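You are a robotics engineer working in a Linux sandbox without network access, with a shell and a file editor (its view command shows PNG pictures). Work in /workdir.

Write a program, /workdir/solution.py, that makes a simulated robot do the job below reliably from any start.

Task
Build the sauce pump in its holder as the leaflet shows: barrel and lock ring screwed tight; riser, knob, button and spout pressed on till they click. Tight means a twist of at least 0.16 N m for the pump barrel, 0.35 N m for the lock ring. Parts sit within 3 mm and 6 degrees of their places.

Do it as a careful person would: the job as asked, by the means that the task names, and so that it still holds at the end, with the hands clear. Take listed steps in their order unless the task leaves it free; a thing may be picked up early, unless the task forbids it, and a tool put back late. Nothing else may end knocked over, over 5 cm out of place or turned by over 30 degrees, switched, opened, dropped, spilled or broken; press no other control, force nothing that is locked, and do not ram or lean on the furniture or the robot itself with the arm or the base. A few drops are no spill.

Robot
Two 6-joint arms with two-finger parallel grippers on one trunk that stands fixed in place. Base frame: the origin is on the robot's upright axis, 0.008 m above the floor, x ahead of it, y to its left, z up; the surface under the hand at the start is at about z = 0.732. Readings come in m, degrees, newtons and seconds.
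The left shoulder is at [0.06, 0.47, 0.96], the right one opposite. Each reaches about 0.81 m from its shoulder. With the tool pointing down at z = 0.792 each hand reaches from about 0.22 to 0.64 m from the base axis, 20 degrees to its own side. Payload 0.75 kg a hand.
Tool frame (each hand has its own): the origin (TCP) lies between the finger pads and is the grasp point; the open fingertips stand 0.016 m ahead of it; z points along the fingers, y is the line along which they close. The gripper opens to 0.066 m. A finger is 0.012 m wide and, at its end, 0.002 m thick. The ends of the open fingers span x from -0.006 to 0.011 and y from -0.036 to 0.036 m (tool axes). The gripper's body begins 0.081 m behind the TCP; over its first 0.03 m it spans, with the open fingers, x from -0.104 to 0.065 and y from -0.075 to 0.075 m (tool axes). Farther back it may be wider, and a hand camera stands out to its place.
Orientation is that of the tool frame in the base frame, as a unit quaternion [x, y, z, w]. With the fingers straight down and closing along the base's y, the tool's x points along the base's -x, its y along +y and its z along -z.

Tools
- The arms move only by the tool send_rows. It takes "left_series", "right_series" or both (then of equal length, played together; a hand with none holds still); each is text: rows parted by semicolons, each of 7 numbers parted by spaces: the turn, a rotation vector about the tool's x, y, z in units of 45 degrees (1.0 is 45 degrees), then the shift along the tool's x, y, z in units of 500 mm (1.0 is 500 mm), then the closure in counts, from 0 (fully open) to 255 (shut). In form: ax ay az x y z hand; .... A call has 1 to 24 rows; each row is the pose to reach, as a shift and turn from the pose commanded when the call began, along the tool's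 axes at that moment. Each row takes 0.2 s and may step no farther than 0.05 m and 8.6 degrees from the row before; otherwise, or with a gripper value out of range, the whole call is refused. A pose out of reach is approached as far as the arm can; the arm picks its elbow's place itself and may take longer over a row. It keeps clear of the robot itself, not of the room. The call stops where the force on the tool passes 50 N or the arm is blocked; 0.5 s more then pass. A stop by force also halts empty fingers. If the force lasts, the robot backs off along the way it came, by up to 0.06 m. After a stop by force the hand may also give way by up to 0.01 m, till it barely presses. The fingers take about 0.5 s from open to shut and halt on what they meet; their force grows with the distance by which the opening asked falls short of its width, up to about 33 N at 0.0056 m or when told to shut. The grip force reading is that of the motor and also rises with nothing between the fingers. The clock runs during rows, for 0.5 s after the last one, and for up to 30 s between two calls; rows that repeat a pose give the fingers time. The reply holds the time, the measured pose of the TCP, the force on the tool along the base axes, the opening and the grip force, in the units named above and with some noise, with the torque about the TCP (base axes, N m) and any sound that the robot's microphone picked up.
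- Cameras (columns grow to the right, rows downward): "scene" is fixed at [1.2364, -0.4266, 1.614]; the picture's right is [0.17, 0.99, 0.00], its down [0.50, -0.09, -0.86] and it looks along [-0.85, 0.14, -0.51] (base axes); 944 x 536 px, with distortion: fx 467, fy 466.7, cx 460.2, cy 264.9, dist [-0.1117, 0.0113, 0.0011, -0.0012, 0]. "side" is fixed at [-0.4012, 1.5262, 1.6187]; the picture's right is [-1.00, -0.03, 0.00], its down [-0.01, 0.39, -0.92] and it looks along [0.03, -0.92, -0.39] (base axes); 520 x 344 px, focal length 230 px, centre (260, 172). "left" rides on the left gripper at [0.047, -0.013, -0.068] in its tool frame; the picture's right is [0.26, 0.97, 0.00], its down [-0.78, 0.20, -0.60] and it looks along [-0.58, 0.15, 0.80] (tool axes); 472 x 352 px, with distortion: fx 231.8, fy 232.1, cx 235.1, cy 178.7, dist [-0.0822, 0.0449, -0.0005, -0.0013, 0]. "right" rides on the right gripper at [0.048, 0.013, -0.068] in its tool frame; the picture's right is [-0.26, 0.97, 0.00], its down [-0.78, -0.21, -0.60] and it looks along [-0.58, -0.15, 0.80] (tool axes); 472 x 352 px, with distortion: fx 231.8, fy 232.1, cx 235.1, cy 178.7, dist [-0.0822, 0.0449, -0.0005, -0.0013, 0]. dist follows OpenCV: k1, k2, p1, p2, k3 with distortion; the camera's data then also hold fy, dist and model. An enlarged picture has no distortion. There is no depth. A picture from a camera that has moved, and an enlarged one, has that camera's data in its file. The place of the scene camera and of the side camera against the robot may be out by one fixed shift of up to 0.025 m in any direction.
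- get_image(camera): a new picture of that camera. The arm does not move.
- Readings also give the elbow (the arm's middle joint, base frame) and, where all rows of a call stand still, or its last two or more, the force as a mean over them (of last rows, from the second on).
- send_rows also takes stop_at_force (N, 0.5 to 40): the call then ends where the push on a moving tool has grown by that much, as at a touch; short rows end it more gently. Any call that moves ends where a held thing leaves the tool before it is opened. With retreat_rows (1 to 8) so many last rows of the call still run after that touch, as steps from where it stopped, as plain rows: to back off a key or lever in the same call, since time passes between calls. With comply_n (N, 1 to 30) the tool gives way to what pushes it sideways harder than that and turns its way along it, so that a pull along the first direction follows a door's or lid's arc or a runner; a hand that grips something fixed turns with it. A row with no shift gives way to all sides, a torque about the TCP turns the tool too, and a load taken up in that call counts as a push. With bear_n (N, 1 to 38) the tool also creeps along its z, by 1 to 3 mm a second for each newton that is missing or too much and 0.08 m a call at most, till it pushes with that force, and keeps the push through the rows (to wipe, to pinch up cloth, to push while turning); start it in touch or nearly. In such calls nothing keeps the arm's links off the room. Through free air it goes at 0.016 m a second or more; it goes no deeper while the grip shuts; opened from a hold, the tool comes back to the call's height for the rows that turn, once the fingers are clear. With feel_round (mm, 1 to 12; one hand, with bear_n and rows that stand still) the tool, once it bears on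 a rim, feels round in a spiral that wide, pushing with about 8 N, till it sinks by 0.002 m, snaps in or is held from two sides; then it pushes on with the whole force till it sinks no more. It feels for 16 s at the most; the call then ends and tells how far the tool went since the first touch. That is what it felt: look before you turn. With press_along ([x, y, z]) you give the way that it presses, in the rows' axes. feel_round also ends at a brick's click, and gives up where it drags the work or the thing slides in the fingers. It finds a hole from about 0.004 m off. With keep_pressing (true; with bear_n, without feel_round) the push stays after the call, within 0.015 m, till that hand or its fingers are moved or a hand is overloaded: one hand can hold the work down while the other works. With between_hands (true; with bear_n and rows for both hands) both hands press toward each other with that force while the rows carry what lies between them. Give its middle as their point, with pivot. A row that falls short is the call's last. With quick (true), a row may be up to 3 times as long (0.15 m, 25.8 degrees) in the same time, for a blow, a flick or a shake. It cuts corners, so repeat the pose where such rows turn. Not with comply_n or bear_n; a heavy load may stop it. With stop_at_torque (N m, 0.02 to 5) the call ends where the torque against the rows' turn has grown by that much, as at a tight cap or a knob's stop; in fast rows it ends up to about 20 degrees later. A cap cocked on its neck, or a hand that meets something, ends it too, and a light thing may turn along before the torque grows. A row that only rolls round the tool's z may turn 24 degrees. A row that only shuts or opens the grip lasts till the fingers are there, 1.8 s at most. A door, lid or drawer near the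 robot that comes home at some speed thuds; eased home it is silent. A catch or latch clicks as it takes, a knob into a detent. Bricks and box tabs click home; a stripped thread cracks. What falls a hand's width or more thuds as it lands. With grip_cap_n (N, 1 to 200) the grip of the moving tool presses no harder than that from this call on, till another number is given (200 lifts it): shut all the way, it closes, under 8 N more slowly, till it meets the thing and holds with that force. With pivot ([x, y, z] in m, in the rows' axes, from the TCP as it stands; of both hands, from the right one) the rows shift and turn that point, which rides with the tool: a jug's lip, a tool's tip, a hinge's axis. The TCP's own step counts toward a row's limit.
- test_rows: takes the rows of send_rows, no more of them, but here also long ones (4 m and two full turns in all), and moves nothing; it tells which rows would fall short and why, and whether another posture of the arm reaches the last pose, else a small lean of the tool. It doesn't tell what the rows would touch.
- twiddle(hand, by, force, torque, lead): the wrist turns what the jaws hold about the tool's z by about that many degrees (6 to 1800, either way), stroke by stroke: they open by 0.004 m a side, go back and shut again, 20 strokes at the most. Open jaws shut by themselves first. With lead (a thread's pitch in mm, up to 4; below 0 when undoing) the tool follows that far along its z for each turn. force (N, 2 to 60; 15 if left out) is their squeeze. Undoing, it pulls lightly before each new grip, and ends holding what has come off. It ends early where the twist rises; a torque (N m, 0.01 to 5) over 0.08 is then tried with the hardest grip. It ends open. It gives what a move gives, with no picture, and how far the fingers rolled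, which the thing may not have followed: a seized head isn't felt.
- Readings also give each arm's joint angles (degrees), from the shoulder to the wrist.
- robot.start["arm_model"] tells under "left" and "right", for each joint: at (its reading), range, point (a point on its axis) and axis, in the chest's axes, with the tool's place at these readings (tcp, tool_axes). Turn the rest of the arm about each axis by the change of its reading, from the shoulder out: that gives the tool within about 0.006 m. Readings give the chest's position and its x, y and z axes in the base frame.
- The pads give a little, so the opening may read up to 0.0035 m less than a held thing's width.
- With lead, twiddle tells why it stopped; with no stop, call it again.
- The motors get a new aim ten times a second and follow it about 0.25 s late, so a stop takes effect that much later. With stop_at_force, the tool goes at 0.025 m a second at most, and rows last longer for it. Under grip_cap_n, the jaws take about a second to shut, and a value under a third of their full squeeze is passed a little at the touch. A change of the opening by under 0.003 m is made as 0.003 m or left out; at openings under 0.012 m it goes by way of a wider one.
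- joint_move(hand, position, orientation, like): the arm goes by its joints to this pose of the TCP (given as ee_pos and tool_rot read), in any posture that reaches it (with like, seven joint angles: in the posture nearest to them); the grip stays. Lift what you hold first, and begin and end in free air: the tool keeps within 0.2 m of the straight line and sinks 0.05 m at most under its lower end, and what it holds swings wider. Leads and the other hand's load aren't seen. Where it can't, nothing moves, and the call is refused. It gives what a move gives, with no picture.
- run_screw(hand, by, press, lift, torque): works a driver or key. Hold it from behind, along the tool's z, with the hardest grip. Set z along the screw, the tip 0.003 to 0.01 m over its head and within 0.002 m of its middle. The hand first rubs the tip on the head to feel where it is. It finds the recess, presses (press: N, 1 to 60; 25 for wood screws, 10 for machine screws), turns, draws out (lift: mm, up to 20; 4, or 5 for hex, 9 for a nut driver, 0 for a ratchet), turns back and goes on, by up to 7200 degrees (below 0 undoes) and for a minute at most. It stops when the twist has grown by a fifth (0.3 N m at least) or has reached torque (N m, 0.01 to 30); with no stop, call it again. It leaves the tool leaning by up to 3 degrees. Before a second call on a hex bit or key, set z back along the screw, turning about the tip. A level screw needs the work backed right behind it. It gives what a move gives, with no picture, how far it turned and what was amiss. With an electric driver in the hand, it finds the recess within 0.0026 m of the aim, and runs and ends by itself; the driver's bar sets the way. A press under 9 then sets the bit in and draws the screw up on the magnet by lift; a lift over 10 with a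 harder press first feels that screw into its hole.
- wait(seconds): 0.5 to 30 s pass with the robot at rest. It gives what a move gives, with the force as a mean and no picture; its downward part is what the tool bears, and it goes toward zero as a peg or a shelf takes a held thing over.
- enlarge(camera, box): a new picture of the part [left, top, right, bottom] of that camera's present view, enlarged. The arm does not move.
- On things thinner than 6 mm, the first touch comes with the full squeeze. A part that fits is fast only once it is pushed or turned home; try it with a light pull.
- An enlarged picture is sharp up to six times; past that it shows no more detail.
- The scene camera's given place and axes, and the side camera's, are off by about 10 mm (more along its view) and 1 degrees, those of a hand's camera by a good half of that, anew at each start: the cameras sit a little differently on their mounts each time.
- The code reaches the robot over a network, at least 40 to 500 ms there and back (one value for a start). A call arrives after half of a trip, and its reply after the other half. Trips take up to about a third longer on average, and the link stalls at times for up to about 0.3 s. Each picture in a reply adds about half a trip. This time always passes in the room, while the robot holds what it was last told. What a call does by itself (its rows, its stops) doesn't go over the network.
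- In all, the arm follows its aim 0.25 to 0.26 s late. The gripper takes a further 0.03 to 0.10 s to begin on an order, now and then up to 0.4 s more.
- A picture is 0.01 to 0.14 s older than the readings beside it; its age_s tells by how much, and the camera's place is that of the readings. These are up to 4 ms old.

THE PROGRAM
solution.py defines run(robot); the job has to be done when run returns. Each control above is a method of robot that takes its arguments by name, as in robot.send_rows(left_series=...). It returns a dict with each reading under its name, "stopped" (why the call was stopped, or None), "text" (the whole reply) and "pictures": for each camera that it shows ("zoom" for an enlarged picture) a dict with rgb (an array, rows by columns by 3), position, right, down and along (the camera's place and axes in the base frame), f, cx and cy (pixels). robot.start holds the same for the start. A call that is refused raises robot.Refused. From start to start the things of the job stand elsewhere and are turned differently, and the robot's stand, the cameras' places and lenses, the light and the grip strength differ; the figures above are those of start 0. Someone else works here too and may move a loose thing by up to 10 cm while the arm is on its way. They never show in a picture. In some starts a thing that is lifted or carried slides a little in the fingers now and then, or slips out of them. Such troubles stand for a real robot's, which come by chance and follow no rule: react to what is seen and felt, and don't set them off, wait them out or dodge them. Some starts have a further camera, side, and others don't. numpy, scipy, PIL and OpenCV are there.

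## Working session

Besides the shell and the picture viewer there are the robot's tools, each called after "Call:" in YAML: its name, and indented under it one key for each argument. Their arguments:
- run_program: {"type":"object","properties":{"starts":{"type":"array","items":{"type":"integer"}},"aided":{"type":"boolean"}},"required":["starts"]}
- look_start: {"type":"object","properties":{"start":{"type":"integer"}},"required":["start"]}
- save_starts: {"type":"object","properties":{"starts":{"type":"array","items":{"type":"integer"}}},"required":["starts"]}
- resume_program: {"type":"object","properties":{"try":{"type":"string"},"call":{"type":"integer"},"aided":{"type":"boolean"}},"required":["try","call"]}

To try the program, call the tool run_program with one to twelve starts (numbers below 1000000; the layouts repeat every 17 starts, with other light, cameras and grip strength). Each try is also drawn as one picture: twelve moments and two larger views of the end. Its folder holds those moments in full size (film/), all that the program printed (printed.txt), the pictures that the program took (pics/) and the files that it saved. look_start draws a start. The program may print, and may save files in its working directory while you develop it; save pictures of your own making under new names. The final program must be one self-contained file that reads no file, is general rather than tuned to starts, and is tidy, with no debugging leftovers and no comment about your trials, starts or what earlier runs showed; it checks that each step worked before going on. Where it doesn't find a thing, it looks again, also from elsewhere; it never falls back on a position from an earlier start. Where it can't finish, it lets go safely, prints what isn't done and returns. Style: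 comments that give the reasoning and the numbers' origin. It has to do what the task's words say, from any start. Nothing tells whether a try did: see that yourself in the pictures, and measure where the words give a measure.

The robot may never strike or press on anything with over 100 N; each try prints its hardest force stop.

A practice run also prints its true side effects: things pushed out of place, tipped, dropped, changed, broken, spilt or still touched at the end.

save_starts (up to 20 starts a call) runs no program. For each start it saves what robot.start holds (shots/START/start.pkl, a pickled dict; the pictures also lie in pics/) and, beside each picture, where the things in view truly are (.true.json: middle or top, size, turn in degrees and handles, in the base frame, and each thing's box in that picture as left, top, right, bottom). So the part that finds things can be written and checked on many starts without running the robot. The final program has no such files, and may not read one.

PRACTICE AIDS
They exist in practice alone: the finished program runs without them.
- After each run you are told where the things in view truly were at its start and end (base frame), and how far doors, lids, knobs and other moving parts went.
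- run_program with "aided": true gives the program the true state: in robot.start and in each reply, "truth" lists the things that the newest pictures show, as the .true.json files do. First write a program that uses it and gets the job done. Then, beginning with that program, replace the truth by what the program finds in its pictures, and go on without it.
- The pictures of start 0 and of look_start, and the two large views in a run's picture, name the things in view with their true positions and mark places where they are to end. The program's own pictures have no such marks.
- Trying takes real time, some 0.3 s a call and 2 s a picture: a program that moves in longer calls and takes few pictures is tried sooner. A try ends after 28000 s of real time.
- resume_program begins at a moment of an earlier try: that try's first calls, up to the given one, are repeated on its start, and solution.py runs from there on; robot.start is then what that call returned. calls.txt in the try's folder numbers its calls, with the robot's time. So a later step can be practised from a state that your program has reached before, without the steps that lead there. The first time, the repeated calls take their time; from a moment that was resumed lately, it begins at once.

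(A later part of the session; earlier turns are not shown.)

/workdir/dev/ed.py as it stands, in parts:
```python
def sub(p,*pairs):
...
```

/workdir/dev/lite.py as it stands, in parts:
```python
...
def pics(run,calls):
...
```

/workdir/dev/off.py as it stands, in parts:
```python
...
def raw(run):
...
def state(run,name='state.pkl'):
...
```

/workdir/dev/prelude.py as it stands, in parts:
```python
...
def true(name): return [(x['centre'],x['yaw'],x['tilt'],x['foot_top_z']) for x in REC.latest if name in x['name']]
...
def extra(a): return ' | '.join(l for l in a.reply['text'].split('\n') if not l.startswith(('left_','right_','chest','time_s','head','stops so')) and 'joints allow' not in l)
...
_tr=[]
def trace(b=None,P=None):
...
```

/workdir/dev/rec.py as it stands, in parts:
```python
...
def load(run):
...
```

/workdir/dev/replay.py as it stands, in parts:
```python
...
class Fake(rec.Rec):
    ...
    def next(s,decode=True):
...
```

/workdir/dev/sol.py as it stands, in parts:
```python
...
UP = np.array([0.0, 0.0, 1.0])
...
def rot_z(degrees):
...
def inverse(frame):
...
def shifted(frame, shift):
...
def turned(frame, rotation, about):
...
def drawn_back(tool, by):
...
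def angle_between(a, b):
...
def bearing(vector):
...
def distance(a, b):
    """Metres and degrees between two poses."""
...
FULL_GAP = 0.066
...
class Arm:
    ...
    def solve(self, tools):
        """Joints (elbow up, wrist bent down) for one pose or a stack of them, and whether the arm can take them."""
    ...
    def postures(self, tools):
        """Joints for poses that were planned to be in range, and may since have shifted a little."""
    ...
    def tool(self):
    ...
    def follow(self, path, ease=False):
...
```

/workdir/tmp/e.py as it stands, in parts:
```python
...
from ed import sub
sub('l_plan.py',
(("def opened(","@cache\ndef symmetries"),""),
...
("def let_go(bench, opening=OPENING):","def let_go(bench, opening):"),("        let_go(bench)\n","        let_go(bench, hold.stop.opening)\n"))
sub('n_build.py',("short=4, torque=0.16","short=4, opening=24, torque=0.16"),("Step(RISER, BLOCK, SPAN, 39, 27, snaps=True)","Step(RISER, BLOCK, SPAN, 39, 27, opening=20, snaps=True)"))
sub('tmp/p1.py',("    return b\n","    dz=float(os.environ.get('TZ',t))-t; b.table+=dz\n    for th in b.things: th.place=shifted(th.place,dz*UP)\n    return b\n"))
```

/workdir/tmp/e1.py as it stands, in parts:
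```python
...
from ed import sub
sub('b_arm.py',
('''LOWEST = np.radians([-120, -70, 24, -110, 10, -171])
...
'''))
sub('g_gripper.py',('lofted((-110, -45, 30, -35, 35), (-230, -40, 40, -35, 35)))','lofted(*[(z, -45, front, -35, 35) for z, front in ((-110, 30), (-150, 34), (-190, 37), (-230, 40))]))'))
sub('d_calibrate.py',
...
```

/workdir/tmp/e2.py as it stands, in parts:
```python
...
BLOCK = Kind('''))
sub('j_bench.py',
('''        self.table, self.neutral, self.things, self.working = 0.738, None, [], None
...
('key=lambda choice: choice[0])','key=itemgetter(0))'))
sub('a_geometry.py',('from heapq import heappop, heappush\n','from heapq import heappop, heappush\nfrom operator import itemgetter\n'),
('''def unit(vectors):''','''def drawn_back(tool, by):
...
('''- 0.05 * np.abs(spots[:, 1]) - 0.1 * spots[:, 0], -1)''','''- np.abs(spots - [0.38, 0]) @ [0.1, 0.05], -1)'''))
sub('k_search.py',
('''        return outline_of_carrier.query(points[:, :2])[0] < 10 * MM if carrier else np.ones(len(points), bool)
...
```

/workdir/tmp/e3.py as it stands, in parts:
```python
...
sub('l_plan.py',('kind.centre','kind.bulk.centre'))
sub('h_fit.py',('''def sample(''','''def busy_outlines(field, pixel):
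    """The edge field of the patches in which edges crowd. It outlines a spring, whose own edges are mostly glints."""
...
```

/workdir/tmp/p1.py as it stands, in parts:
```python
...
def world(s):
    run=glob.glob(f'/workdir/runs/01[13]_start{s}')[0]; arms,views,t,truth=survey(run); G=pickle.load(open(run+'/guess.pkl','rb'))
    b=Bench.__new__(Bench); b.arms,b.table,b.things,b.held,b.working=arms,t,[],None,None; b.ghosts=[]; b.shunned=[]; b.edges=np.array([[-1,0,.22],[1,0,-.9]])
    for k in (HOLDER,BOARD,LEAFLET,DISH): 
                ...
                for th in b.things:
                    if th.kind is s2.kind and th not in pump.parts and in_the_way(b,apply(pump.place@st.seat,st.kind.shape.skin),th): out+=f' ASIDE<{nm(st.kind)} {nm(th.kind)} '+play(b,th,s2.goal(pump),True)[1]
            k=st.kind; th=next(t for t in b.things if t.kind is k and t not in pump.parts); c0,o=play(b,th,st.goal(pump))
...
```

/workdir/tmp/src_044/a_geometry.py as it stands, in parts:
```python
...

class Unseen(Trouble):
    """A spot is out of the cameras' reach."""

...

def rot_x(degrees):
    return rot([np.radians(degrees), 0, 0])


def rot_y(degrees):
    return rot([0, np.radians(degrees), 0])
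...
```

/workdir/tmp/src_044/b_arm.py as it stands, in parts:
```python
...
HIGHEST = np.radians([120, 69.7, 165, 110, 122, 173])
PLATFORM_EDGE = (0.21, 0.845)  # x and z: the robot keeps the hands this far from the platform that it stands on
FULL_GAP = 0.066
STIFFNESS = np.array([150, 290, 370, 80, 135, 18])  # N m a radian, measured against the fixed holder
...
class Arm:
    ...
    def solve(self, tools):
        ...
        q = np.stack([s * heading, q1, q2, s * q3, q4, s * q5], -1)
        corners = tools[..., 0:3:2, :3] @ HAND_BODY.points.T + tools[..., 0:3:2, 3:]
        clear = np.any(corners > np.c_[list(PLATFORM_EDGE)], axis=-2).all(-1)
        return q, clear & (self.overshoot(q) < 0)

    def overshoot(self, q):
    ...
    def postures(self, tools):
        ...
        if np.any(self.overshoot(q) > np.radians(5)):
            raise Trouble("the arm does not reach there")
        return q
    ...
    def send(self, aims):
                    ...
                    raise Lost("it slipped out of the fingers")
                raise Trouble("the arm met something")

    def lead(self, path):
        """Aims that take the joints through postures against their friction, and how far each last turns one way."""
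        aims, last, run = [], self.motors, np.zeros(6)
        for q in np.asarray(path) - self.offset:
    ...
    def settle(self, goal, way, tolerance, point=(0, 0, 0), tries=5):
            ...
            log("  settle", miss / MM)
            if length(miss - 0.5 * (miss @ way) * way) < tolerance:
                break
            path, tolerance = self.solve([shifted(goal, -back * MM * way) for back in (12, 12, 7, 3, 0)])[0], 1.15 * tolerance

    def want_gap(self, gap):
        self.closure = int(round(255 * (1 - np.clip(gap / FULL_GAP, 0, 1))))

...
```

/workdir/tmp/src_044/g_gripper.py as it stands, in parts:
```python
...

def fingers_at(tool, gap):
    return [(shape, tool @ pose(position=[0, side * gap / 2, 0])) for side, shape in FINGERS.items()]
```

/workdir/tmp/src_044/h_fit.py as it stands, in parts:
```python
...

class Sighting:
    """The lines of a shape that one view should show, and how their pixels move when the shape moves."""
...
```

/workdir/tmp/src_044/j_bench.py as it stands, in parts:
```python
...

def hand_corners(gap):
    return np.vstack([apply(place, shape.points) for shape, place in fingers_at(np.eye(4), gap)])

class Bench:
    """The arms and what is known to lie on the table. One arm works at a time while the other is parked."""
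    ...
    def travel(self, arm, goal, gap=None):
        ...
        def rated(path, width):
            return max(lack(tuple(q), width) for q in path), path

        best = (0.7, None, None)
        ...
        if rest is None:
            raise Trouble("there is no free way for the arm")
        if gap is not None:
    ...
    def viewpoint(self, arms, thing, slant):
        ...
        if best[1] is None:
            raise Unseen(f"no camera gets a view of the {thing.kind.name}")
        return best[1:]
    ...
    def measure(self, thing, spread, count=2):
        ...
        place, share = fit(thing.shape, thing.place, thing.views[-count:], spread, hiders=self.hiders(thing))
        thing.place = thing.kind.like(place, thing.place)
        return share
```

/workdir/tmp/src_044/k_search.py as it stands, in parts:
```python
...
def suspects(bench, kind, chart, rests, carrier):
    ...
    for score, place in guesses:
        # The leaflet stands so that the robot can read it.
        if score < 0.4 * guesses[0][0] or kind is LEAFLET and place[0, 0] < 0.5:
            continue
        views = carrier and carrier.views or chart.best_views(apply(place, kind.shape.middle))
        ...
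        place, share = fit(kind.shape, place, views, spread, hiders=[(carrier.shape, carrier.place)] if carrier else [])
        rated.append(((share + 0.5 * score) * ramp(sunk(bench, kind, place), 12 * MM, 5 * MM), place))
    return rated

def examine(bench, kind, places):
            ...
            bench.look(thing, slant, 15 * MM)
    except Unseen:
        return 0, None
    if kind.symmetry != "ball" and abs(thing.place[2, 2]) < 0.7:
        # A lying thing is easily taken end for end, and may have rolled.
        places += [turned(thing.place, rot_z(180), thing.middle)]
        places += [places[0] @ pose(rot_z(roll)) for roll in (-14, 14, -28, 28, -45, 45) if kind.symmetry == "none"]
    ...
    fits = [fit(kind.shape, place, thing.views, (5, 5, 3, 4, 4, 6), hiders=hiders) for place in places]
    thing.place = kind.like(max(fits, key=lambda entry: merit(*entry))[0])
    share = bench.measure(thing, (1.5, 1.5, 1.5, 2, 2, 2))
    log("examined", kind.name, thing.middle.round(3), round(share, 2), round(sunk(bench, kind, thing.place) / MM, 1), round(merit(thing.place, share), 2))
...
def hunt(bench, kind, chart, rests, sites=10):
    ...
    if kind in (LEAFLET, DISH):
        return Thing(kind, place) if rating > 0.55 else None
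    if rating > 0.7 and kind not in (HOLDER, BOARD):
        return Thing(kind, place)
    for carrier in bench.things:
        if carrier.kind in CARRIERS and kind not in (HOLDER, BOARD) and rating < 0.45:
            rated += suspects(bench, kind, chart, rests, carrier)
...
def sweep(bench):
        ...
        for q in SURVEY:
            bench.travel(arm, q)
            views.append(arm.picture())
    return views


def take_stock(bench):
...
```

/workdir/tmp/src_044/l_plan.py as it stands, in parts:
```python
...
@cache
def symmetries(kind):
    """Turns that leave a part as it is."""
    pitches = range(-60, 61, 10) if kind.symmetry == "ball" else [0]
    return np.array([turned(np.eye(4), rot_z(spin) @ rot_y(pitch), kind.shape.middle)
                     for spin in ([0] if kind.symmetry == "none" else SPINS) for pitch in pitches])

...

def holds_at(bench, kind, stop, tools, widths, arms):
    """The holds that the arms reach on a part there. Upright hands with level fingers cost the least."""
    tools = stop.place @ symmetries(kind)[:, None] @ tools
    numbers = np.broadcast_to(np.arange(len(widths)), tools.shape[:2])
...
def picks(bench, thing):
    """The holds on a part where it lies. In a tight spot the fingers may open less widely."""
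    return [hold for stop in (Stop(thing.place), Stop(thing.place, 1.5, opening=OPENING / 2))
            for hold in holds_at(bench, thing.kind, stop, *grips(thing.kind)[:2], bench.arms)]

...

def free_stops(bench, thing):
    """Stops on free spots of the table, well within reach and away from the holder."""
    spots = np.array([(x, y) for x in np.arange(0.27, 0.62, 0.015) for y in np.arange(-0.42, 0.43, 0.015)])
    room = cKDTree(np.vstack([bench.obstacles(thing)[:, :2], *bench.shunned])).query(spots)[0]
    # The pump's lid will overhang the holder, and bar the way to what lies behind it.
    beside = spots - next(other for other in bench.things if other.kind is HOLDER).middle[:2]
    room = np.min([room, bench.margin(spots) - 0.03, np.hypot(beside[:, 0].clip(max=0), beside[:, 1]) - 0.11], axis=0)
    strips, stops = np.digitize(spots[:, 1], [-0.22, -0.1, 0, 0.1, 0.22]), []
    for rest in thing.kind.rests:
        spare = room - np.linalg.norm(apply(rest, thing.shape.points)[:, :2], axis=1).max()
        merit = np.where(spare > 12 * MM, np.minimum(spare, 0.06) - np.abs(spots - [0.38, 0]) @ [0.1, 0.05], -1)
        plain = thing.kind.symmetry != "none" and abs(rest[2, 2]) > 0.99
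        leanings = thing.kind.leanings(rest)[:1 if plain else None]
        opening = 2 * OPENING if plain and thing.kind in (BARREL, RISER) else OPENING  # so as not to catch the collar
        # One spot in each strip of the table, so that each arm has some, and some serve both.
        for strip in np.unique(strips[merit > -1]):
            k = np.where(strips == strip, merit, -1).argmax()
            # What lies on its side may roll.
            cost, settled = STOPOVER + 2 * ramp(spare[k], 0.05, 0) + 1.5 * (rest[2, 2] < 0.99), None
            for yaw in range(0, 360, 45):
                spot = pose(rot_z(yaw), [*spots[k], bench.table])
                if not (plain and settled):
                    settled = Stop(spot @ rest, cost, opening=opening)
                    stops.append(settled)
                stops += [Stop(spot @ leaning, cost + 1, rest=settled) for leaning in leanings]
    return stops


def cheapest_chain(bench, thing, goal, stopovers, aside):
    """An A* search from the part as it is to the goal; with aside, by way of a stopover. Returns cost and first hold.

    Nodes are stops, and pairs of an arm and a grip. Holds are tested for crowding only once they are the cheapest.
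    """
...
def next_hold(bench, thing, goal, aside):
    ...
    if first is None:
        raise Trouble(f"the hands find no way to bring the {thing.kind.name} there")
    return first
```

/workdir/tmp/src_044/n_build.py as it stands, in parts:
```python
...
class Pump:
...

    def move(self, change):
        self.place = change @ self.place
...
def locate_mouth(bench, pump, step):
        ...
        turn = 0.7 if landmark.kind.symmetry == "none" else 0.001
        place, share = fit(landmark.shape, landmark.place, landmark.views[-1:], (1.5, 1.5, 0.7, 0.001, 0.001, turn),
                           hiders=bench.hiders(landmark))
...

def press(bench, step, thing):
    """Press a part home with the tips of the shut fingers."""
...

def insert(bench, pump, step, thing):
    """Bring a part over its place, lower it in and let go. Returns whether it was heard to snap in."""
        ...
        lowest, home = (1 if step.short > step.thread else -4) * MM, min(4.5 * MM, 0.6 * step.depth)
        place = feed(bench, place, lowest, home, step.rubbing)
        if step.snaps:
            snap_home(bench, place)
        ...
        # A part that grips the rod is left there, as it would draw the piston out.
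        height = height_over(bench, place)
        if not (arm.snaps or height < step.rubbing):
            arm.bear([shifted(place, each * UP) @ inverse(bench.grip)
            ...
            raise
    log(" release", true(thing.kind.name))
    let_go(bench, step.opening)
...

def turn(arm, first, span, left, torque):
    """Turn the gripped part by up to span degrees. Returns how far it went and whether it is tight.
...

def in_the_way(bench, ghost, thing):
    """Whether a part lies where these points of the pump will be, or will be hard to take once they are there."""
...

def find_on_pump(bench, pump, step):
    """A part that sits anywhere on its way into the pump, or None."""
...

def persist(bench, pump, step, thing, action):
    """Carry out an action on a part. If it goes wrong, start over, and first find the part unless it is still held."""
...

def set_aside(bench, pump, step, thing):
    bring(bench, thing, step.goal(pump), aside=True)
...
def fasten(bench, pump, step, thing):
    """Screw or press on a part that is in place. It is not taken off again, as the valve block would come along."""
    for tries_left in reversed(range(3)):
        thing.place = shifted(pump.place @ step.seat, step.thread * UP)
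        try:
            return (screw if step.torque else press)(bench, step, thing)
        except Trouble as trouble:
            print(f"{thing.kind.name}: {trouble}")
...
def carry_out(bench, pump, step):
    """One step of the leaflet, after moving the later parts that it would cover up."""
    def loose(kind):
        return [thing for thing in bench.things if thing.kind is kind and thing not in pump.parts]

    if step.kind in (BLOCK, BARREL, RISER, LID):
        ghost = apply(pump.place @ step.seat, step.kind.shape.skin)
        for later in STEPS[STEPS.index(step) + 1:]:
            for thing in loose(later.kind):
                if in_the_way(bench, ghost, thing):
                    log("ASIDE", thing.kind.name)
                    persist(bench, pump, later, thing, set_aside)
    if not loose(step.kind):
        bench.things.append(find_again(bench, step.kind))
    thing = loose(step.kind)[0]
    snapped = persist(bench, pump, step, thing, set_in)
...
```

View /workdir/tmp/a.png

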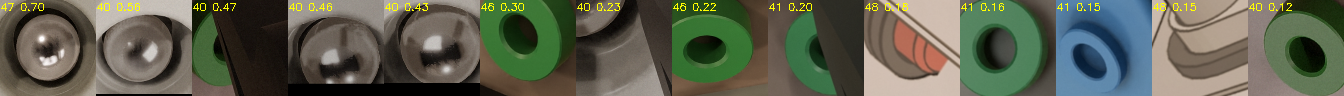

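```bash
cd /workdir && export OMP_NUM_THREADS=1 && python3 - <<'E'
import sys; sys.path.insert(0,'dev')
from ed import sub
sub('a_geometry.py',('''class Unseen(Trouble):
    """A spot is out of the cameras' reach."""''','''class Unreached(Trouble):
    """An arm does not get to a spot."""


class Barred(Trouble):
    """No chain of holds takes a part where it is to go."""'''),
('''def rot_x(degrees):
    return rot([np.radians(degrees), 0, 0])


''',''))
sub('b_arm.py',
('''PLATFORM_EDGE = (0.21, 0.845)  # x and z: the robot keeps the hands this far from the platform that it stands on
''',''),
('''        corners = tools[..., 0:3:2, :3] @ HAND_BODY.points.T + tools[..., 0:3:2, 3:]
        clear = np.any(corners > np.c_[list(PLATFORM_EDGE)], axis=-2).all(-1)
        return q, clear & (self.overshoot(q) < 0)
''','''        return q, self.clear_of_body(tools) & (self.overshoot(q) < 0)

    def clear_of_body(self, tools):
        """The robot keeps the hands this far from the platform that it stands on, and from the shoulder's post."""
        x, y, z = np.moveaxis(tools[..., :3, :3] @ HAND_CORNERS.T + tools[..., :3, 3:], -2, 0)
        return (((x > 0.21) | (z > 0.845)) & (np.hypot(x - self.shoulder[0], y - self.shoulder[1]) > 0.1)).all(-1)
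'''),
('raise Trouble("the arm does not reach there")','raise Unreached("the arm does not reach there")'),
('''                raise Trouble("the arm met something")
''','''                raise Trouble("the arm met something")
            if "out of reach" in self.reply["text"]:
                self.aim, self.doubt = self.motors - self.friction(self.motors)[0], np.full(6, 8.0)
                raise Unreached("the arm does not reach there")
'''),
('''            if length(miss - 0.5 * (miss @ way) * way) < tolerance:
                break
''','''            if length(miss - 0.5 * (miss @ way) * way) < tolerance:
                return
            if length(miss) > 8 * MM and self.force[2] > 12:
                break
'''),
('''1.15 * tolerance
''','''1.15 * tolerance
        if length(miss) > 6 * MM:
            raise Trouble("the hand does not get there")
'''))
sub('g_gripper.py',('''def fingers_at(tool, gap):
    return [(shape, tool @ pose(position=[0, side * gap / 2, 0])) for side, shape in FINGERS.items()]
''','''def fingers_at(tool, gap):
    return [(shape, tool @ pose(position=[0, side * gap / 2, 0])) for side, shape in FINGERS.items()]


def finger_corners(gap):
    return np.vstack([apply(place, shape.points) for shape, place in fingers_at(np.eye(4), gap)])


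HAND_CORNERS = np.vstack([finger_corners(40 * MM), HAND_BODY.points])
'''))
sub('j_bench.py',(('def hand_corners(gap):','class Bench:'),''),('hand_corners(','finger_corners('),
('''            return max(lack(tuple(q), width) for q in path), path
''','''            clear = all(arm.clear_of_body(arm.forward(q)) for q in path[1:])
            return max(0.5 * (not clear), *(lack(tuple(q), width) for q in path)), path
'''),
('raise Trouble("there is no free way for the arm")','raise Unreached("there is no free way for the arm")'),
('raise Unseen(','raise Unreached('),
('''        thing.place = thing.kind.like(place, thing.place)
        return share
''','''        thing.place = thing.kind.like(place, thing.place)
        if thing.kind is BALL:
            # Balls glint with 0.45 or more, other round things with 0.3 at the most.
            share *= ramp(np.mean([glint(view, thing.middle) for view in thing.views[-count:]]), 0.15, 0.4)
        return share
'''))
sub('l_plan.py',('hand_corners(','finger_corners('))
sub('h_fit.py',('''class Sighting:''','''def glint(view, middle):
    """How much the brightest small spot stands out within a ball, as the logarithm of a ratio. Steel mirrors the lamps."""
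    grid = np.stack(np.meshgrid(*[np.linspace(-9.6, 9.6, 49) * MM] * 2), -1)
    pixels = view.project(middle) + grid * view.focal / ((middle - view.eye) @ view.place[:3, 2])
    light = np.log(sample(view.rgb, pixels).min(-1) + 25.0)
    bars = np.ones((1, 13)), np.ones((13, 1)), np.eye(9), np.eye(9)[::-1]
    spots = np.min([cv2.morphologyEx(light, cv2.MORPH_TOPHAT, bar.astype(np.uint8)) for bar in bars], axis=0)
    return spots[np.hypot(*grid.T) < 5.2 * MM].max()


class Sighting:'''))
sub('k_search.py',('except Unseen:\n        return 0, None','except Unreached:\n        return 0, None'),
('''10)
        except Unseen:
            continue
        bench.travel(arm, q)
        views.append''','''10)
            bench.travel(arm, q)
        except Unreached:
            continue
        views.append'''))
sub('n_build.py',('(1.5, 1.5, 0.7, 0.001, 0.001, turn)','(1.8, 1.8, 2.5, 0.001, 0.001, turn)'))
E
python3 dev/build.py >/dev/null
cat > tmp/k1.py <<'E'
import sys; sys.path.insert(0,'dev')
from off import *
import builtins; builtins.LOG=lambda *a:None
def load_head(run,n=80):
    out=[]
    with open(run+'/log.pkl','rb') as f:
        for _ in range(n):
            a,kw,r=pickle.load(f)
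            for c,pic in (r.get('pictures') or {}).items(): pic['rgb']=cv2.imdecode(pic['rgb'],cv2.IMREAD_COLOR)
            out.append((a,kw,r))
    return out
rec.load=load_head
def stock(run):
    b=state(run,'stock.pkl')['b']; arms,views,L=raw(run)
    for a,c in zip(arms,b.arms): a.offset,a.mount=c.offset,c.mount
    for v in views: v.locate()
    T={}
    for v in views:
        for x in v.truth: T[x['name'],tuple(np.round(x['centre'],2))]=x
    return b,views,list(T.values())
if __name__=='__main__':
  for run in sys.argv[1:]:
    b,views,T=stock(run); ch=Chart(views,b.table,*TABLE_AREA); b.things=[t for t in b.things if t.kind is not BALL]
    for t in b.things:
        if t.kind is not RECIPE_CORNER: ch.erase(t.kind,t.place)
    out=[]
    for c in [None]+[t for t in b.things if t.kind in CARRIERS]:
        for r,P in suspects(b,BALL,ch,BALL.rests,c):
            m=apply(P,BALL.shape.middle); vs=c and c.views or ch.best_views(m)
            d=[length((m-x['centre'])*[1,1,.5]) for x in T if 'ball' in x['name']]
            out.append(dict(r=r,m=m,true=int(np.argmin(d))+1 if min(d)<.011 else 0,c=c and c.kind.name,g=[glint(v,m) for v in vs],px=[length(m-v.eye)/v.focal[0]/MM for v in vs],margin=b.margin(m)))
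    pickle.dump(out,open('tmp/sus_'+run.split('/')[-1]+'.pkl','wb'))
    xs=np.arange(.1,.5,.005); print(run,'table from x',[round(xs[np.argmax(b.margin(np.c_[xs,xs*0+y])>0)],3) for y in(-.5,0,.5)],'min margin',round(min(b.margin(t.middle) for t in b.things if t.kind in PARTS),3),flush=True)
E
(python3 tmp/k1.py runs/044_start{40,41,42,43,44,45} > tmp/k1a.log 2>&1 &  python3 tmp/k1.py runs/044_start{46,47,48,53,55} > tmp/k1b.log 2>&1; wait); cat tmp/k1?.log
```

```text
runs/044_start40 table from x [np.float64(0.29), np.float64(0.245), np.float64(0.1)] min margin 0.006
runs/044_start41 table from x [np.float64(0.21), np.float64(0.25), np.float64(0.29)] min margin 0.052
runs/044_start42 table from x [np.float64(0.29), np.float64(0.27), np.float64(0.1)] min margin 0.034
runs/044_start43 table from x [np.float64(0.225), np.float64(0.225), np.float64(0.1)] min margin 0.067
runs/044_start44 table from x [np.float64(0.23), np.float64(0.215), np.float64(0.1)] min margin 0.028
runs/044_start45 table from x [np.float64(0.3), np.float64(0.265), np.float64(0.1)] min margin 0.057
runs/044_start46 table from x [np.float64(0.24), np.float64(0.275), np.float64(0.1)] min margin 0.017
runs/044_start47 table from x [np.float64(0.25), np.float64(0.265), np.float64(0.325)] min margin 0.035
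runs/044_start48 table from x [np.float64(0.25), np.float64(0.245), np.float64(0.245)] min margin 0.077
runs/044_start53 table from x [np.float64(0.235), np.float64(0.23), np.float64(0.23)] min margin 0.022
runs/044_start55 table from x [np.float64(0.28), np.float64(0.25), np.float64(0.48)] min margin 0.037
```

```bash
cd /workdir && cat > tmp/k2.py <<'E'
import pickle,glob,numpy as np
ramp=lambda v,a,b:np.clip((v-a)/(b-a),0,1)
for f in sorted(glob.glob('tmp/sus_*')):
    D=pickle.load(open(f,'rb')); o=f[-6:-4]
    for key in (lambda d:d['r'],lambda d:d['r']*(0.3+ramp(np.mean(d['g'] or [0]),0.05,.3))):
        S=sorted(D,key=key,reverse=True); sites=[]
        for d in S:
            if not any(np.linalg.norm(d['m']-e['m'])<.009 for e in sites): sites.append(d)
        o+=' | '+str([next((i for i,d in enumerate(sites) if d['true']==t),None) for t in(1,2)])
    print(o,[(d['true'],round(float(d['r']),2),round(float(np.mean(d['g'])),2),d['c'] and d['c'][:5]) for d in sites if d['true']],'F',[(round(float(d['r']),2),round(float(np.mean(d['g'] or [0])),2)) for d in sites if not d['true']][:3])
E
python3 tmp/k2.py
```

```text
40 | [0, 1] | [0, 1] [(1, 0.56, 0.4, None), (2, 0.53, 0.37, None)] F [(0.23, 0.53), (0.44, 0.11), (0.46, 0.1)]
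41 | [0, 3] | [0, 1] [(1, 0.54, 0.2, None), (2, 0.43, 0.23, None)] F [(0.2, 0.24), (0.38, 0.09), (0.46, 0.02)]
42 | [0, 2] | [0, 1] [(1, 0.69, 0.77, 'porti'), (2, 0.57, 0.46, 'holde')] F [(0.34, 0.24), (0.6, 0.03), (0.45, 0.03)]
43 | [0, 2] | [0, 1] [(1, 0.54, 0.61, 'dryin'), (2, 0.45, 0.21, None)] F [(0.21, 0.24), (0.43, 0.09), (0.36, 0.09)]
44 | [1, 0] | [1, 0] [(2, 0.74, 0.4, None), (1, 0.72, 0.42, None)] F [(0.38, 0.16), (0.44, 0.12), (0.35, 0.11)]
45 | [2, 4] | [0, 1] [(1, 0.47, 0.33, None), (2, 0.39, 0.38, None)] F [(0.24, 0.32), (0.61, 0.05), (0.49, 0.01)]
46 | [4, 1] | [0, 1] [(1, 0.44, 0.29, None), (2, 0.46, 0.27, None)] F [(0.41, 0.49), (0.22, 0.28), (0.45, 0.09)]
47 | [1, 5] | [0, 1] [(1, 0.58, 0.31, None), (2, 0.4, 0.37, None)] F [(0.38, 0.47), (0.76, 0.08), (0.25, 0.26)]
48 | [1, 4] | [0, 1] [(1, 0.47, 0.3, None), (2, 0.43, 0.46, 'dryin')] F [(0.45, 0.07), (0.28, 0.13), (0.26, 0.14)]
53 | [4, 0] | [2, 0] [(2, 0.44, 0.33, None), (1, 0.36, 0.17, None)] F [(0.3, 0.27), (0.39, 0.14), (0.39, 0.08)]
55 | [4, 2] | [1, 0] [(2, 0.46, 0.34, None), (1, 0.43, 0.31, None)] F [(0.29, 0.41), (0.46, 0.1), (0.41, 0.08)]
```

```bash
cd /workdir && export OMP_NUM_THREADS=1 && grep -H "stock leaflet\|stock dish" runs/044*/log.txt | awk '{printf "%s ", substr($1,15,2) substr($3,1,1) ":" $4 $5 $6} END {print ""}'; cat > tmp/k3.py <<'E'
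import sys; sys.path.insert(0,'tmp')
from k1 import *
for run in sys.argv[1:]:
    b,views,T=stock(run); ch=Chart(views,b.table,*TABLE_AREA); b.things=[t for t in b.things if t.kind is LID]
    for k in (LEAFLET,DISH):
        print(run[-2:],[(x['name'][:12],x['centre'],x.get('yaw')) for x in T if any(w in x['name'] for w in (('leaflet',) if k is LEAFLET else ('dish','tray')))], [(round(float(r),2),apply(P,k.shape.middle).round(2).tolist(),round(bearing(P[:3,0]))) for r,P in sorted(suspects(b,k,ch,k.usual_rests(),None),key=lambda e:-e[0])[:3]],flush=True)
print({x['name'] for x in T})
E
(python3 tmp/k3.py runs/044_start{42,44} > tmp/k1a.log 2>&1 &  python3 tmp/k3.py runs/044_start{46,47} > tmp/k1b.log 2>&1; wait); cat tmp/k1?.log
```

```text
40l:[0.790.010.88] 40d:[0.53-0.69 40d:None 41l:[0.810.080.87] 41d:[0.4-0.6 41d:[0.39-0.73 42l:None 42d:[0.5-0.69 42d:None 43l:None 43d:[0.43-0.73 43d:None 44l:[0.75-0.11 44d:None 44d:None 45l:[0.78-0.01 45d:None 45d:None 46l:None 46d:[0.42-0.66 46d:None 47l:None 47d:[0.42-0.67 47d:None 48l:None 48d:[0.46-0.67 48d:[0.46-0.54 53l:[0.760.160.88] 53d:[0.43-0.54 53d:[0.43-0.67 55l:None 55d:[0.5-0.64 55d:None 
42 [('pump leaflet', [0.838, 0.047, 0.865], -91.0)] [(0.43, [0.81, 0.15, 0.87], -1), (0.36, [0.8, -0.07, 0.87], -1), (0.32, [0.81, 0.05, 0.87], -1)]
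42 [('ham dish', [0.505, -0.691, 0.74], -88.0)] [(0.83, [0.5, -0.69, 0.74], 2), (0.83, [0.5, -0.69, 0.74], -178), (0.48, [0.59, -0.31, 0.74], 92)]
44 [('pump leaflet', [0.775, -0.109, 0.867], -84.0)] [(0.91, [0.75, -0.11, 0.87], 6), (0.54, [0.76, -0.24, 0.87], 5), (0.13, [0.74, -0.01, 0.87], 6)]
44 [] [(0.39, [0.71, -0.02, 0.74], -84), (0.37, [0.73, -0.22, 0.74], 96), (0.37, [0.73, -0.22, 0.74], -84)]
{'portion ring', 'riser pipe', 'pump knob', 'colour button', 'piston', 'lock ring', 'rod guide', 'pump barrel', 'drying board', 'pump leaflet', 'return spring', 'spout', 'valve ball', 'pump lid', 'ham rose', 'valve block'}
46 [('pump leaflet', [0.829, 0.004, 0.873], -91.0)] [(0.26, [0.81, 0.01, 0.88], 0)]
46 [('ham dish', [0.415, -0.66, 0.748], -95.0)] [(0.78, [0.42, -0.66, 0.75], 175), (0.78, [0.42, -0.66, 0.75], -5), (0.47, [0.78, -0.09, 0.75], 90)]
47 [('pump leaflet', [0.801, 0.0, 0.867], -95.0)] [(0.34, [0.77, -0.13, 0.87], -3), (0.29, [0.79, 0.1, 0.87], -3), (0.26, [0.78, -0.01, 0.87], -5)]
47 [] [(0.84, [0.42, -0.67, 0.74], 175), (0.82, [0.42, -0.67, 0.74], -5), (0.43, [0.36, -0.66, 0.74], 175)]
{'spout', 'portion ring', 'pump barrel', 'valve ball', 'pump leaflet', 'return spring', 'pump lid', 'pump knob', 'drying board', 'rod guide', 'piston', 'riser pipe', 'ham rose', 'colour button', 'lock ring', 'valve block'}
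```

```bash
cd /workdir && python3 - <<'E'
import re,glob,numpy as np
for f in sorted(glob.glob('runs/04[34]*/log.txt')):
    cur=None; out=[]
    for l in open(f):
        m=re.search(r'stroke (\w+) \d+ lean (\d+)',l)
        if m: cur=[m[1][0]+m[2],[],0]; out.append(cur)
        elif cur and re.search(r'path \d+:',l):
            E=re.findall(r'(\d+):(-?[\d.]+)/',l)
            if cur[2]<520: cur[1]+=[float(b) for a,b in E if cur[2]+int(a)<620]
            cur[2]+=int(E[-1][0])
    if out: print(f[5:16],[(c[0],round(np.median(c[1]),2).item(),max(c[1])) for c in out if c[1]])
E
```

```text
044_start44 [('r0', 0.06, 0.11), ('r0', 0.09, 0.12)]
044_start45 [('r0', 0.06, 0.11), ('r0', 0.09, 0.14)]
044_start46 [('l25', 0.08, 0.15), ('l30', 0.1, 0.13)]
044_start47 [('r25', 0.09, 0.14), ('r25', 0.21, 0.36), ('l30', 0.09, 0.15)]
044_start48 [('l0', 0.04, 0.09), ('l0', 0.05, 0.08)]
044_start53 [('l0', 0.06, 0.09), ('l0', 0.06, 0.08)]
044_start55 [('l15', 0.05, 0.08), ('l20', 0.09, 0.15)]
```

```bash
cd /workdir && export OMP_NUM_THREADS=1 && python3 - <<'E'
import sys; sys.path.insert(0,'dev')
from ed import sub
sub('k_search.py',
('''        rated.append(((share + 0.5 * score) * ramp(sunk(bench, kind, place), 12 * MM, 5 * MM), place))
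''','''        rating = (share + 0.5 * score) * ramp(sunk(bench, kind, place), 12 * MM, 5 * MM)
        if kind is BALL and views:
            rating *= 0.25 + 0.75 * ramp(np.mean([glint(view, apply(place, kind.shape.middle)) for view in views]), 0.05, 0.3)
        rated.append((rating, place))
'''),
('''        # The leaflet stands so that the robot can read it.
        if score < 0.4 * guesses[0][0] or kind is LEAFLET and place[0, 0] < 0.5:
''','''        # The leaflet stands behind the work, so that the robot can read it.
        if score < 0.4 * guesses[0][0] and kind is not BALL or kind is LEAFLET and min(place[0, 0], place[0, 3]) < 0.6:
'''),
('''        return Thing(kind, place) if rating > 0.55 else None
    if rating > 0.7 and kind not in (HOLDER, BOARD):
''','''        # At the chart's far rim little more than the leaflet's foot shows.
        return Thing(kind, place) if rating > (0.55 if kind is DISH else 0.2) else None
    if rating > 0.7 and kind not in (HOLDER, BOARD, BALL):
'''),
('kind not in (HOLDER, BOARD) and rating < 0.45:','kind not in (HOLDER, BOARD) and (rating < 0.45 or kind is BALL):'),
('''    thing.place = kind.like(max(fits, key=lambda entry: merit(*entry))[0])
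''','''    place, share = max(fits, key=lambda entry: merit(*entry))
    if kind in PARTS and kind is not BALL and 0.6 * FOUND < share < 1.3 * FOUND:
        # It may lean, or rest in a way that its shape does not foretell.
        fits += [fit(kind.shape, turned(place, rot(turn), thing.middle), thing.views, (5, 5, 3, 8, 8, 8), hiders=hiders)
                 for turn in np.radians(20) * np.vstack([np.eye(3), -np.eye(3)])]
    thing.place = kind.like(max(fits, key=lambda entry: merit(*entry))[0])
'''))
sub('l_plan.py',
('''def symmetries(kind):
    """Turns that leave a part as it is."""''','''def symmetries(kind, step):
    """Turns that leave a part as it is, so many degrees apart."""'''),
('''for spin in ([0] if kind.symmetry == "none" else SPINS) for pitch in pitches])''','''for spin in range(0, 360, 360 if kind.symmetry == "none" else step) for pitch in pitches])'''),
('def holds_at(bench, kind, stop, tools, widths, arms):','def holds_at(bench, kind, stop, tools, widths, arms, step=SPINS.step):'),
('symmetries(kind)[:, None]','symmetries(kind, step)[:, None]'),
('''    return [hold for stop in (Stop(thing.place), Stop(thing.place, 1.5, opening=OPENING / 2))
            for hold in holds_at(bench, thing.kind, stop, *grips(thing.kind)[:2], bench.arms)]''',
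'''    return [hold for stop in (Stop(thing.place), Stop(thing.place, 1.5, opening=OPENING / 2))
            for hold in holds_at(bench, thing.kind, stop, *grips(thing.kind)[:2], bench.arms, 5)]'''),
(('def free_stops(','def cheapest_chain('),'''def free_stops(bench, thing):
    """Stops on free spots of the table, well within reach and away from the holder."""
    cell, stops = 5 * MM, []
    spots = np.stack(np.meshgrid(np.arange(0.18, 0.72, cell), np.arange(-0.52, 0.52, cell)), -1)
    room = cKDTree(np.vstack([bench.obstacles(thing)[:, :2], *bench.shunned])).query(spots)[0]
    # The pump's lid will overhang the holder, and bar the way to what lies behind it.
    beside = spots - next(other for other in bench.things if other.kind is HOLDER).middle[:2]
    room = np.min([room, bench.margin(spots) - 0.01, np.hypot(beside[..., 0].clip(max=0), beside[..., 1]) - 0.11], axis=0)
    # One spot in each strip of the table, so that each arm has some, and some serve both.
    strips = np.digitize(spots[..., 1], [-0.22, -0.1, 0, 0.1, 0.22])
    handy = np.all(np.abs(spots - [0.445, 0]) < [0.175, 0.42], axis=-1)
    for rest in thing.kind.rests:
        plain = thing.kind.symmetry != "none" and abs(rest[2, 2]) > 0.99
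        leanings, turns = thing.kind.leanings(rest), [pose(rot_z(yaw)) for yaw in range(0, 360, 45)]
        if plain:
            leanings, turns = [turn @ leaning for leaning in leanings[:1] for turn in turns], turns[:1]
        opening = 2 * OPENING if plain and thing.kind in (BARREL, RISER) else OPENING  # so as not to catch the collar
        for turn in turns:
            footprint = cv2.convexHull((apply(turn @ rest, thing.shape.points)[:, :2] / cell + 20.5).astype(np.int32))
            spare = cv2.erode(room, cv2.fillConvexPoly(np.zeros((41, 41), np.uint8), footprint, 1))
            merit = np.where(handy & (spare > 15 * MM), np.minimum(spare, 0.06) - np.abs(spots - [0.38, 0]) @ [0.1, 0.05], -1)
            for strip in np.unique(strips[merit > -1]):
                k = np.unravel_index(np.where(strips == strip, merit, -1).argmax(), merit.shape)
                # What lies on its side may roll.
                cost = STOPOVER + 2 * ramp(spare[k], 0.06, 0) + 1.5 * (rest[2, 2] < 0.99)
                spot = shifted(turn, [*spots[k], bench.table])
                settled = Stop(spot @ rest, cost, opening=opening)
                stops += [settled] + [Stop(spot @ leaning, cost + 1, rest=settled) for leaning in leanings]
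    return stops


'''),
('raise Trouble(f"the hands find no way','raise Barred(f"the hands find no way'))
sub('n_build.py',
('''    def move(self, change):''','''    def loose(self, bench, *kinds):
        return [thing for thing in bench.things if thing.kind in kinds and thing not in self.parts]

    def move(self, change):'''),
('''def insert(bench, pump, step, thing):''','''def draw_out(bench, place, depth):
    """Lift the held part straight out of a place. Returns whether it came clear."""
    arm = bench.working
    for more in (18 * MM, 30 * MM):
        heights = np.linspace(height_over(bench, place), depth + more, 14)
        arm.follow(arm.postures([shifted(place, height * UP) @ inverse(bench.grip) for height in heights]))
        if height_over(bench, place) > depth + 8 * MM:
            return True
    return False


def insert(bench, pump, step, thing):'''),
('''        place = feed(bench, place, lowest, home, step.rubbing)
''','''        if step.depth:
            place = feed(bench, place, lowest, home, step.rubbing)
'''),
(('''        height = height_over(bench, place)
        if not (arm.snaps or''','''    log(" release"'''),'''        if not arm.snaps and height_over(bench, place) > step.rubbing and draw_out(bench, place, step.depth):
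            raise
'''),
(('def turn(arm, first','def in_the_way('),'''def turn(arm, first, span, left, torque, force):
    """Turn the gripped part by up to span degrees. Returns how far it went, whether it is tight and whether the pads slid.

    The twist is read between short calls, as a stop on torque misses a thread that is tight from the outset.
    The calls get shorter still when few degrees of the thread are left.
    """
    # The joints' friction shows in the reading, the more so the more the hand leans.
    friction = 0.12 + 0.12 * length(first[:2, 2])
    start, width, angle, firm, miss = shifted(first, (arm.tool[2, 3] - first[2, 3]) * UP), arm.gap, 0, 0, np.zeros(3)
    arm.bear([start] * 2, force)
    while angle < span and firm < 2 and abs(arm.gap - width) < 2 * MM and length(miss) < 4.5 * MM:
        step = 1 if arm.moment[2] > friction + 0.13 else np.clip(left - angle - 20, 4, 32)
        angles = np.linspace(angle, min(angle + step, span), int(step / 4) + 2)[1:]
        tools = [shifted(turned(start, rot_z(-each), start[:3, 3]), -PITCH * each / 360 * UP) for each in angles]
        arm.bear(tools, force)
        angle, miss = angles[-1], (arm.tool - tools[-1])[:3, 3]
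        firm = firm + 1 if arm.moment[2] > torque + friction + 0.12 else 0
        _tr.append(f"{angle:.0f}:{arm.moment[2]:.2f}/{arm.force[2]:.0f}/{distance(arm.tool, tools[-1])[1]:.1f}/{distance(arm.tool, tools[-1])[0] / MM:.1f}{extra(arm)}")
    trace()
    arm.bear([arm.tool] * 2, 0)
    return angle, firm >= 2, miss[2] < -3.5 * MM


def screw(bench, pump, step, thing):
    """Turn a part that stands on its thread until it is tight, stroke by stroke."""
    arm, tools = longest_stroke(bench, thing)
    log(" stroke", arm.name, len(tools) * 4, "lean", round(angle_between(tools[0][:3, 2], -UP)), np.degrees(arm.solve(tools[[0, -1]])[0]).round().tolist())
    seat, begun, force = pump.place @ step.seat, thing.place, HOLD_DOWN
    left = 360 * (begun - seat)[2, 3] / PITCH
    bench.travel(arm, arm.postures(drawn_back(tools[0], 45 * MM)), FULL_GAP)
    while True:
        first = shifted(tools[0], (thing.place - begun)[:3, 3])
        arm.settle(first, first[:3, 2], 1.5 * MM)
        arm.set_gap(0)
        angle, tight, slid = turn(arm, first, 4 * len(tools) - 4, left, step.torque, force)
        left -= angle
        thing.place = shifted(seat, PITCH * max(left, 0) / 360 * UP)
        # Slippery pads need their hold for the twist. A thread may take up to a turn to catch.
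        force, done = max(force - 4 * slid, 4), tight or left < -400
        arm.set_gap(FULL_GAP)
        arm.move(drawn_back(arm.tool, (45 if done else 22) * MM), 8 * MM)
        if done:
            break
        arm.follow(arm.postures(drawn_back(tools[:int(angle / 4) + 1:2][::-1], 22 * MM)))
    log(" tight", tight, left, force, true(thing.kind.name))
    if not tight:
        print(f"The {thing.kind.name} was turned until the fingers slipped, but the full twist was not felt.")


'''),
(('def in_the_way(','def find_on_pump('),'''def in_the_way(bench, pump, ghost, thing):
    """Whether a part lies where these points of the pump will be, or will be hard to take once they are there."""
    away = cKDTree(ghost).query(thing.skin)[0].min()
    # The fingers that set the valve block down come to just above the holder's wall, which a ball hardly tops.
    if away < (6 if thing.kind is BALL else 25) * MM or away > 0.25:
        return away < 0.25
    choices, points = sorted(picks(bench, thing), key=itemgetter(0)), bench.obstacles(thing)

    def easiest(*clouds, best=np.inf):
        for hold in choices:
            if hold.cost < best:
                best = min(best, hold.cost + sum(crowding(cloud, hold) for cloud in clouds))
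        return best

    if easiest(points) == np.inf:
        points = bench.obstacles(*pump.loose(bench, *PARTS))
    limit = easiest(points) + STOPOVER
    return limit <= easiest(points, ghost, best=limit) < np.inf


def blocker(bench, pump, step, thing):
    """A loose part near this one or near its goal, without which there would be a way; or None."""
    goal, others = step.goal(pump), [other for other in pump.loose(bench, *PARTS) if other is not thing]
    for other in sorted(others, key=lambda other: cdist(other.skin, [thing.middle, goal.place[:3, 3]]).min())[:5]:
        bench.things.remove(other)
        first = cheapest_chain(bench, thing, goal, free_stops(bench, thing), False)[1]
        bench.things.append(other)
        if first:
            return other
    return None


'''),
(('def persist(','def set_aside('),'''def recover(bench, pump, step, thing, ghost):
    """Find a part that got lost, on its way from where it was last seen to where its ghost is."""
    bench.things.remove(thing)
    if length((ghost.middle - apply(pump.place @ step.seat, thing.shape.middle))[:2]) < 20 * MM:
        bench.ghosts = [ghost]
        found = find_on_pump(bench, pump, step)
    else:
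        merit, found = examine(bench, thing.kind, [thing.place]) if sunk(bench, thing.kind, thing.place) > -15 * MM else (0, None)
        found = merit > 1.3 * FOUND and found
    found = found or find_again(bench, step.kind, thing.middle, ghost.middle)
    thing.place, thing.views, bench.ghosts = found.place, found.views, []
    bench.things.append(thing)
    log("found", thing.middle, true(thing.kind.name))


def persist(bench, pump, step, thing, action, clearing=False):
    """Carry out an action on a part. If it goes wrong, start over, and first find the part unless it is still held."""
    for tries_left in reversed(range(7)):
        try:
            return action(bench, pump, step, thing)
        except Trouble as trouble:
            print(f"{thing.kind.name}: {trouble}")
            log("TROUBLE", trouble, true(thing.kind.name), extra(bench.working))
            ghost = Thing(step.kind, bench.working.tool @ bench.grip if bench.held else thing.place)
            if isinstance(trouble, Lost) or not bench.held:
                free_hand(bench)
            if not tries_left:
                raise
            other = isinstance(trouble, Barred) and not (clearing or bench.held) and blocker(bench, pump, step, thing)
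        if other:
            log("ASIDE blocker", other.kind.name)
            persist(bench, pump, [later for later in STEPS if later.kind is other.kind][-1], other, set_aside, True)
        elif not bench.held:
            recover(bench, pump, step, thing, ghost)


'''),
('''    for tries_left in reversed(range(3)):
        thing.place = shifted(pump.place @ step.seat, step.thread * UP)
        try:
            return (screw if step.torque else press)(bench, step, thing)''','''    thing.place = shifted(pump.place @ step.seat, step.thread * UP)
    for tries_left in reversed(range(3)):
        try:
            return screw(bench, pump, step, thing) if step.torque else press(bench, thing)'''),
('def press(bench, step, thing):','def press(bench, thing):'),
('''    def loose(kind):
        return [thing for thing in bench.things if thing.kind is kind and thing not in pump.parts]

''',''),
('''            for thing in loose(later.kind):
                if in_the_way(bench, ghost, thing):''','''            for thing in pump.loose(bench, later.kind):
                if in_the_way(bench, pump, ghost, thing):'''),
('if not loose(step.kind):','if not pump.loose(bench, step.kind):'),
('thing = loose(step.kind)[0]','thing = pump.loose(bench, step.kind)[0]'))
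sub('tmp/p1.py',('in_the_way(b,','in_the_way(b,pump,'),('[-1,0,.22]','[-1,0,.27]'))
E
python3 dev/build.py; (TZ=0.73 python3 tmp/p1.py 17 18 19 20 21 22 23 24 25 > tmp/k1a.log 2>&1 & TZ=0.74 python3 tmp/p1.py 26 27 28 29 30 31 32 33 > tmp/k1b.log 2>&1; wait); cat tmp/k1?.log
```

```text
17: spou 10:R22s10>52u'R20>20 24s
18: ASIDE<bloc spou 20:{82h 7.4 holder;212h 20.0 holder @0.55,0.00}L23s10>11s10l' pipe 11:R16s10>14lR32>55 spou 9:L40>50uR20>20 60s
19: ring 5:R10>10uL10>10 butt 6:R25>25uL15>15 spou 10:R40>50uR30>30 36s
20: ASIDE<bloc pipe 7:L37>50u ASIDE<lid spou 8:L30>43u' 29s
21: ASIDE<bloc pipe 11:L27>60u bloc 7:L10>10uL10>10 spou 15:{44h 20.0 lid;219h 15.7 pipe @0.61,0.11}L22s20>38lR23s9>20uR20>20 47s
22: ASIDE<bloc ball 9:L10>10u ASIDE<barr spou 13:L30>42l' ring 5:R0>0uL5>5 butt 5:R0>0uL20>20 spou 12:L11>11lL40>50 72s
23: spou 18:{50h 15.7 lid;243h 16.4 pipe @0.61,-0.12}R28s20>21l'R40>50uR10>10 45s
24: lock 10:R50>50 butt 5:R40>40 spou 16:{64h 20.0 holder;207h 13.1 lid @0.28,-0.30}R14s10>14s10lR40>50uR20>20 75s
25: bloc 9:R0>0uR20>20 barr 7:L25s15>65 pipe 11:R28>28lR42>45 ASIDE<lid lock 10:L50>24u' ASIDE<lid knob 7:R35>35u spou 9:R22s10>52u'R10>10 45s
26: ASIDE<bloc pipe 8:R30>60u spou 8:R30>43u'R0>0 44s
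27: ASIDE<bloc pipe 11:R2>2l barr 8:L41>45uR15>15 ASIDE<lid spou 14:R5>50s11l lock 5:L50>50 54s
28: pipe 8:R26s15>65 ASIDE<lid knob 5:R20>20u spou 8:R40>50uR0>0 45s
29: barr 5:L21>65 pipe 19:{95h 12.8 button;533h 20.0 holder @0.65,-0.07}R35s35>5lR32>55 spou 13:R35s20>45s9u'R10>10 34s
30: pipe 6:L29s10>27lR37>50 ASIDE<lid lock 8:R45>45u spou 10:R20>53u'R10>10 30s
31: ASIDE<bloc spou 8:L30>43u' pipe 16:{459h 12.0 board;602h 20.0 holder @0.60,-0.06}R24s20>14lR42>45 45s
32: bloc 8:L0>0uL30>30 pipe 7:R29s10>60 spou 8:R40>50uR10>10 21s
33: butt 5:R40>40 spou 21:{10h 18.3 board;201h 13.1 lid @0.72,-0.26}R32s10>10s10l'R40>50uR20>20 44s
```

```bash
cd /workdir && export OMP_NUM_THREADS=1 && python3 - <<'E'
import sys; sys.path.insert(0,'dev')
from lite import *
import numpy as np, cv2
a=pics('044_start47',[2392,2405,2443,2445,2448,2487]); b=pics('044_start46',[1195])
ims=[p['rgb'] for p in list(a.values())+list(b.values())][:7]; ims=[ims[i] for i in (0,1,2,3,5,6)]
from util import gam
cv2.imwrite('tmp/a.png',gam(np.vstack([np.hstack(ims[:3]),np.hstack(ims[3:])]),.7)[...,::-1])
E
python3 tmp/t.py 044_start47 2393 2404 spout | cut -c1-150; python3 tmp/t.py 044_start46 1186 1194 spout | cut -c1-150
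```

```text
2393 6 [346.7, -183.5, 774.6] [-4, -6, 3] [0.2, 0.03, 0.06] 0.0254 33.1 [([372.0, -187.0, 773.0], None, 18)]
2394 6 [344.5, -185.8, 768.7] [-2, -4, 1] [-0.15, -0.05, -0.08] 0.0254 33.3 [([370.0, -190.0, 767.0], None, 17)]
2395 6 [346.3, -184.5, 764.6] [-2, -5, 2] [-0.15, -0.02, -0.07] 0.0254 33.1 [([372.0, -188.0, 763.0], None, 17)]
2396 6 [345.7, -184.8, 760.1] [-2, -5, 2] [-0.06, -0.01, 0.0] 0.0254 33.0 [([371.0, -189.0, 759.0], None, 18)]
2397 6 [345.4, -184.8, 755.8] [-4, -5, 3] [-0.08, 0.01, -0.01] 0.0254 33.0 [([371.0, -189.0, 754.0], None, 17)]
2398 6 [347.0, -183.9, 755.4] [-4, -7, 8] [0.06, 0.02, 0.0] 0.0254 32.3 [([373.0, -188.0, 754.0], None, 18)]
2399 6 [346.6, -184.4, 755.7] [-2, -7, 9] [0.01, -0.08, 0.16] 0.0254 33.0 [([372.0, -188.0, 754.0], None, 17)]
2400 2 [346.3, -184.5, 755.7] [1, 2, -1] [-0.15, 0.04, -0.1] 0.0254 32.4 [([372.0, -188.0, 754.0], None, 17)]
2401 1 [346.2, -184.5, 755.7] [0, -1, 1] [-0.03, -0.04, -0.01] 0.0383 0.3 [([377.0, -192.0, 747.0], None, 21)]
2402 5 [336.4, -153.4, 778.7] [-3, -8, 2] [0.13, -0.08, 0.08] 0.0383 0.1 [([377.0, -192.0, 747.0], None, 22)]
2403 3 [336.7, -152.7, 842.8] [4, 8, -3] [0.17, -0.01, 0.06] 0.0383 0.0 [([377.0, -192.0, 747.0], None, 22)]
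2404 19 [358.9, -196.8, 800.0] [1, 1, 2] [-0.13, 0.17, 0.05] 0.0383 0.1 [([377.0, -192.0, 747.0], None, 22)]
1186 6 [363.6, -224.1, 768.2] [-2, -4, 3] [-0.16, 0.04, -0.09] 0.0262 31.8 [([386.0, -228.0, 764.0], None, 18)]
1187 6 [365.9, -221.7, 764.2] [-2, -2, 6] [-0.26, 0.01, -0.11] 0.0262 32.5 [([388.0, -225.0, 761.0], None, 18)]
1188 6 [366.1, -221.7, 764.1] [-3, -6, 12] [-0.11, -0.03, 0.03] 0.0262 32.0 [([388.0, -225.0, 761.0], None, 18)]
1189 6 [366.4, -221.7, 764.2] [-2, -3, 10] [-0.15, 0.01, -0.03] 0.0262 32.2 [([389.0, -225.0, 761.0], None, 18)]
1190 2 [366.4, -221.6, 764.1] [-1, 0, 4] [0.06, -0.04, 0.11] 0.0262 32.0 [([389.0, -225.0, 761.0], None, 18)]
1191 1 [366.2, -221.7, 764.1] [1, 2, -1] [-0.14, 0.02, -0.08] 0.0393 0.1 [([393.0, -228.0, 754.0], None, 21)]
1192 7 [346.5, -200.6, 804.4] [0, -1, -5] [0.15, -0.07, 0.05] 0.0393 0.0 [([393.0, -229.0, 754.0], None, 21)]
1193 3 [346.3, -199.9, 853.4] [0, 0, -4] [0.15, -0.07, 0.09] 0.0393 0.2 [([393.0, -229.0, 754.0], None, 21)]
1194 23 [381.8, -236.3, 803.9] [1, 0, 2] [-0.12, 0.17, 0.08] 0.0393 0.0 [([393.0, -229.0, 754.0], None, 21)]
```

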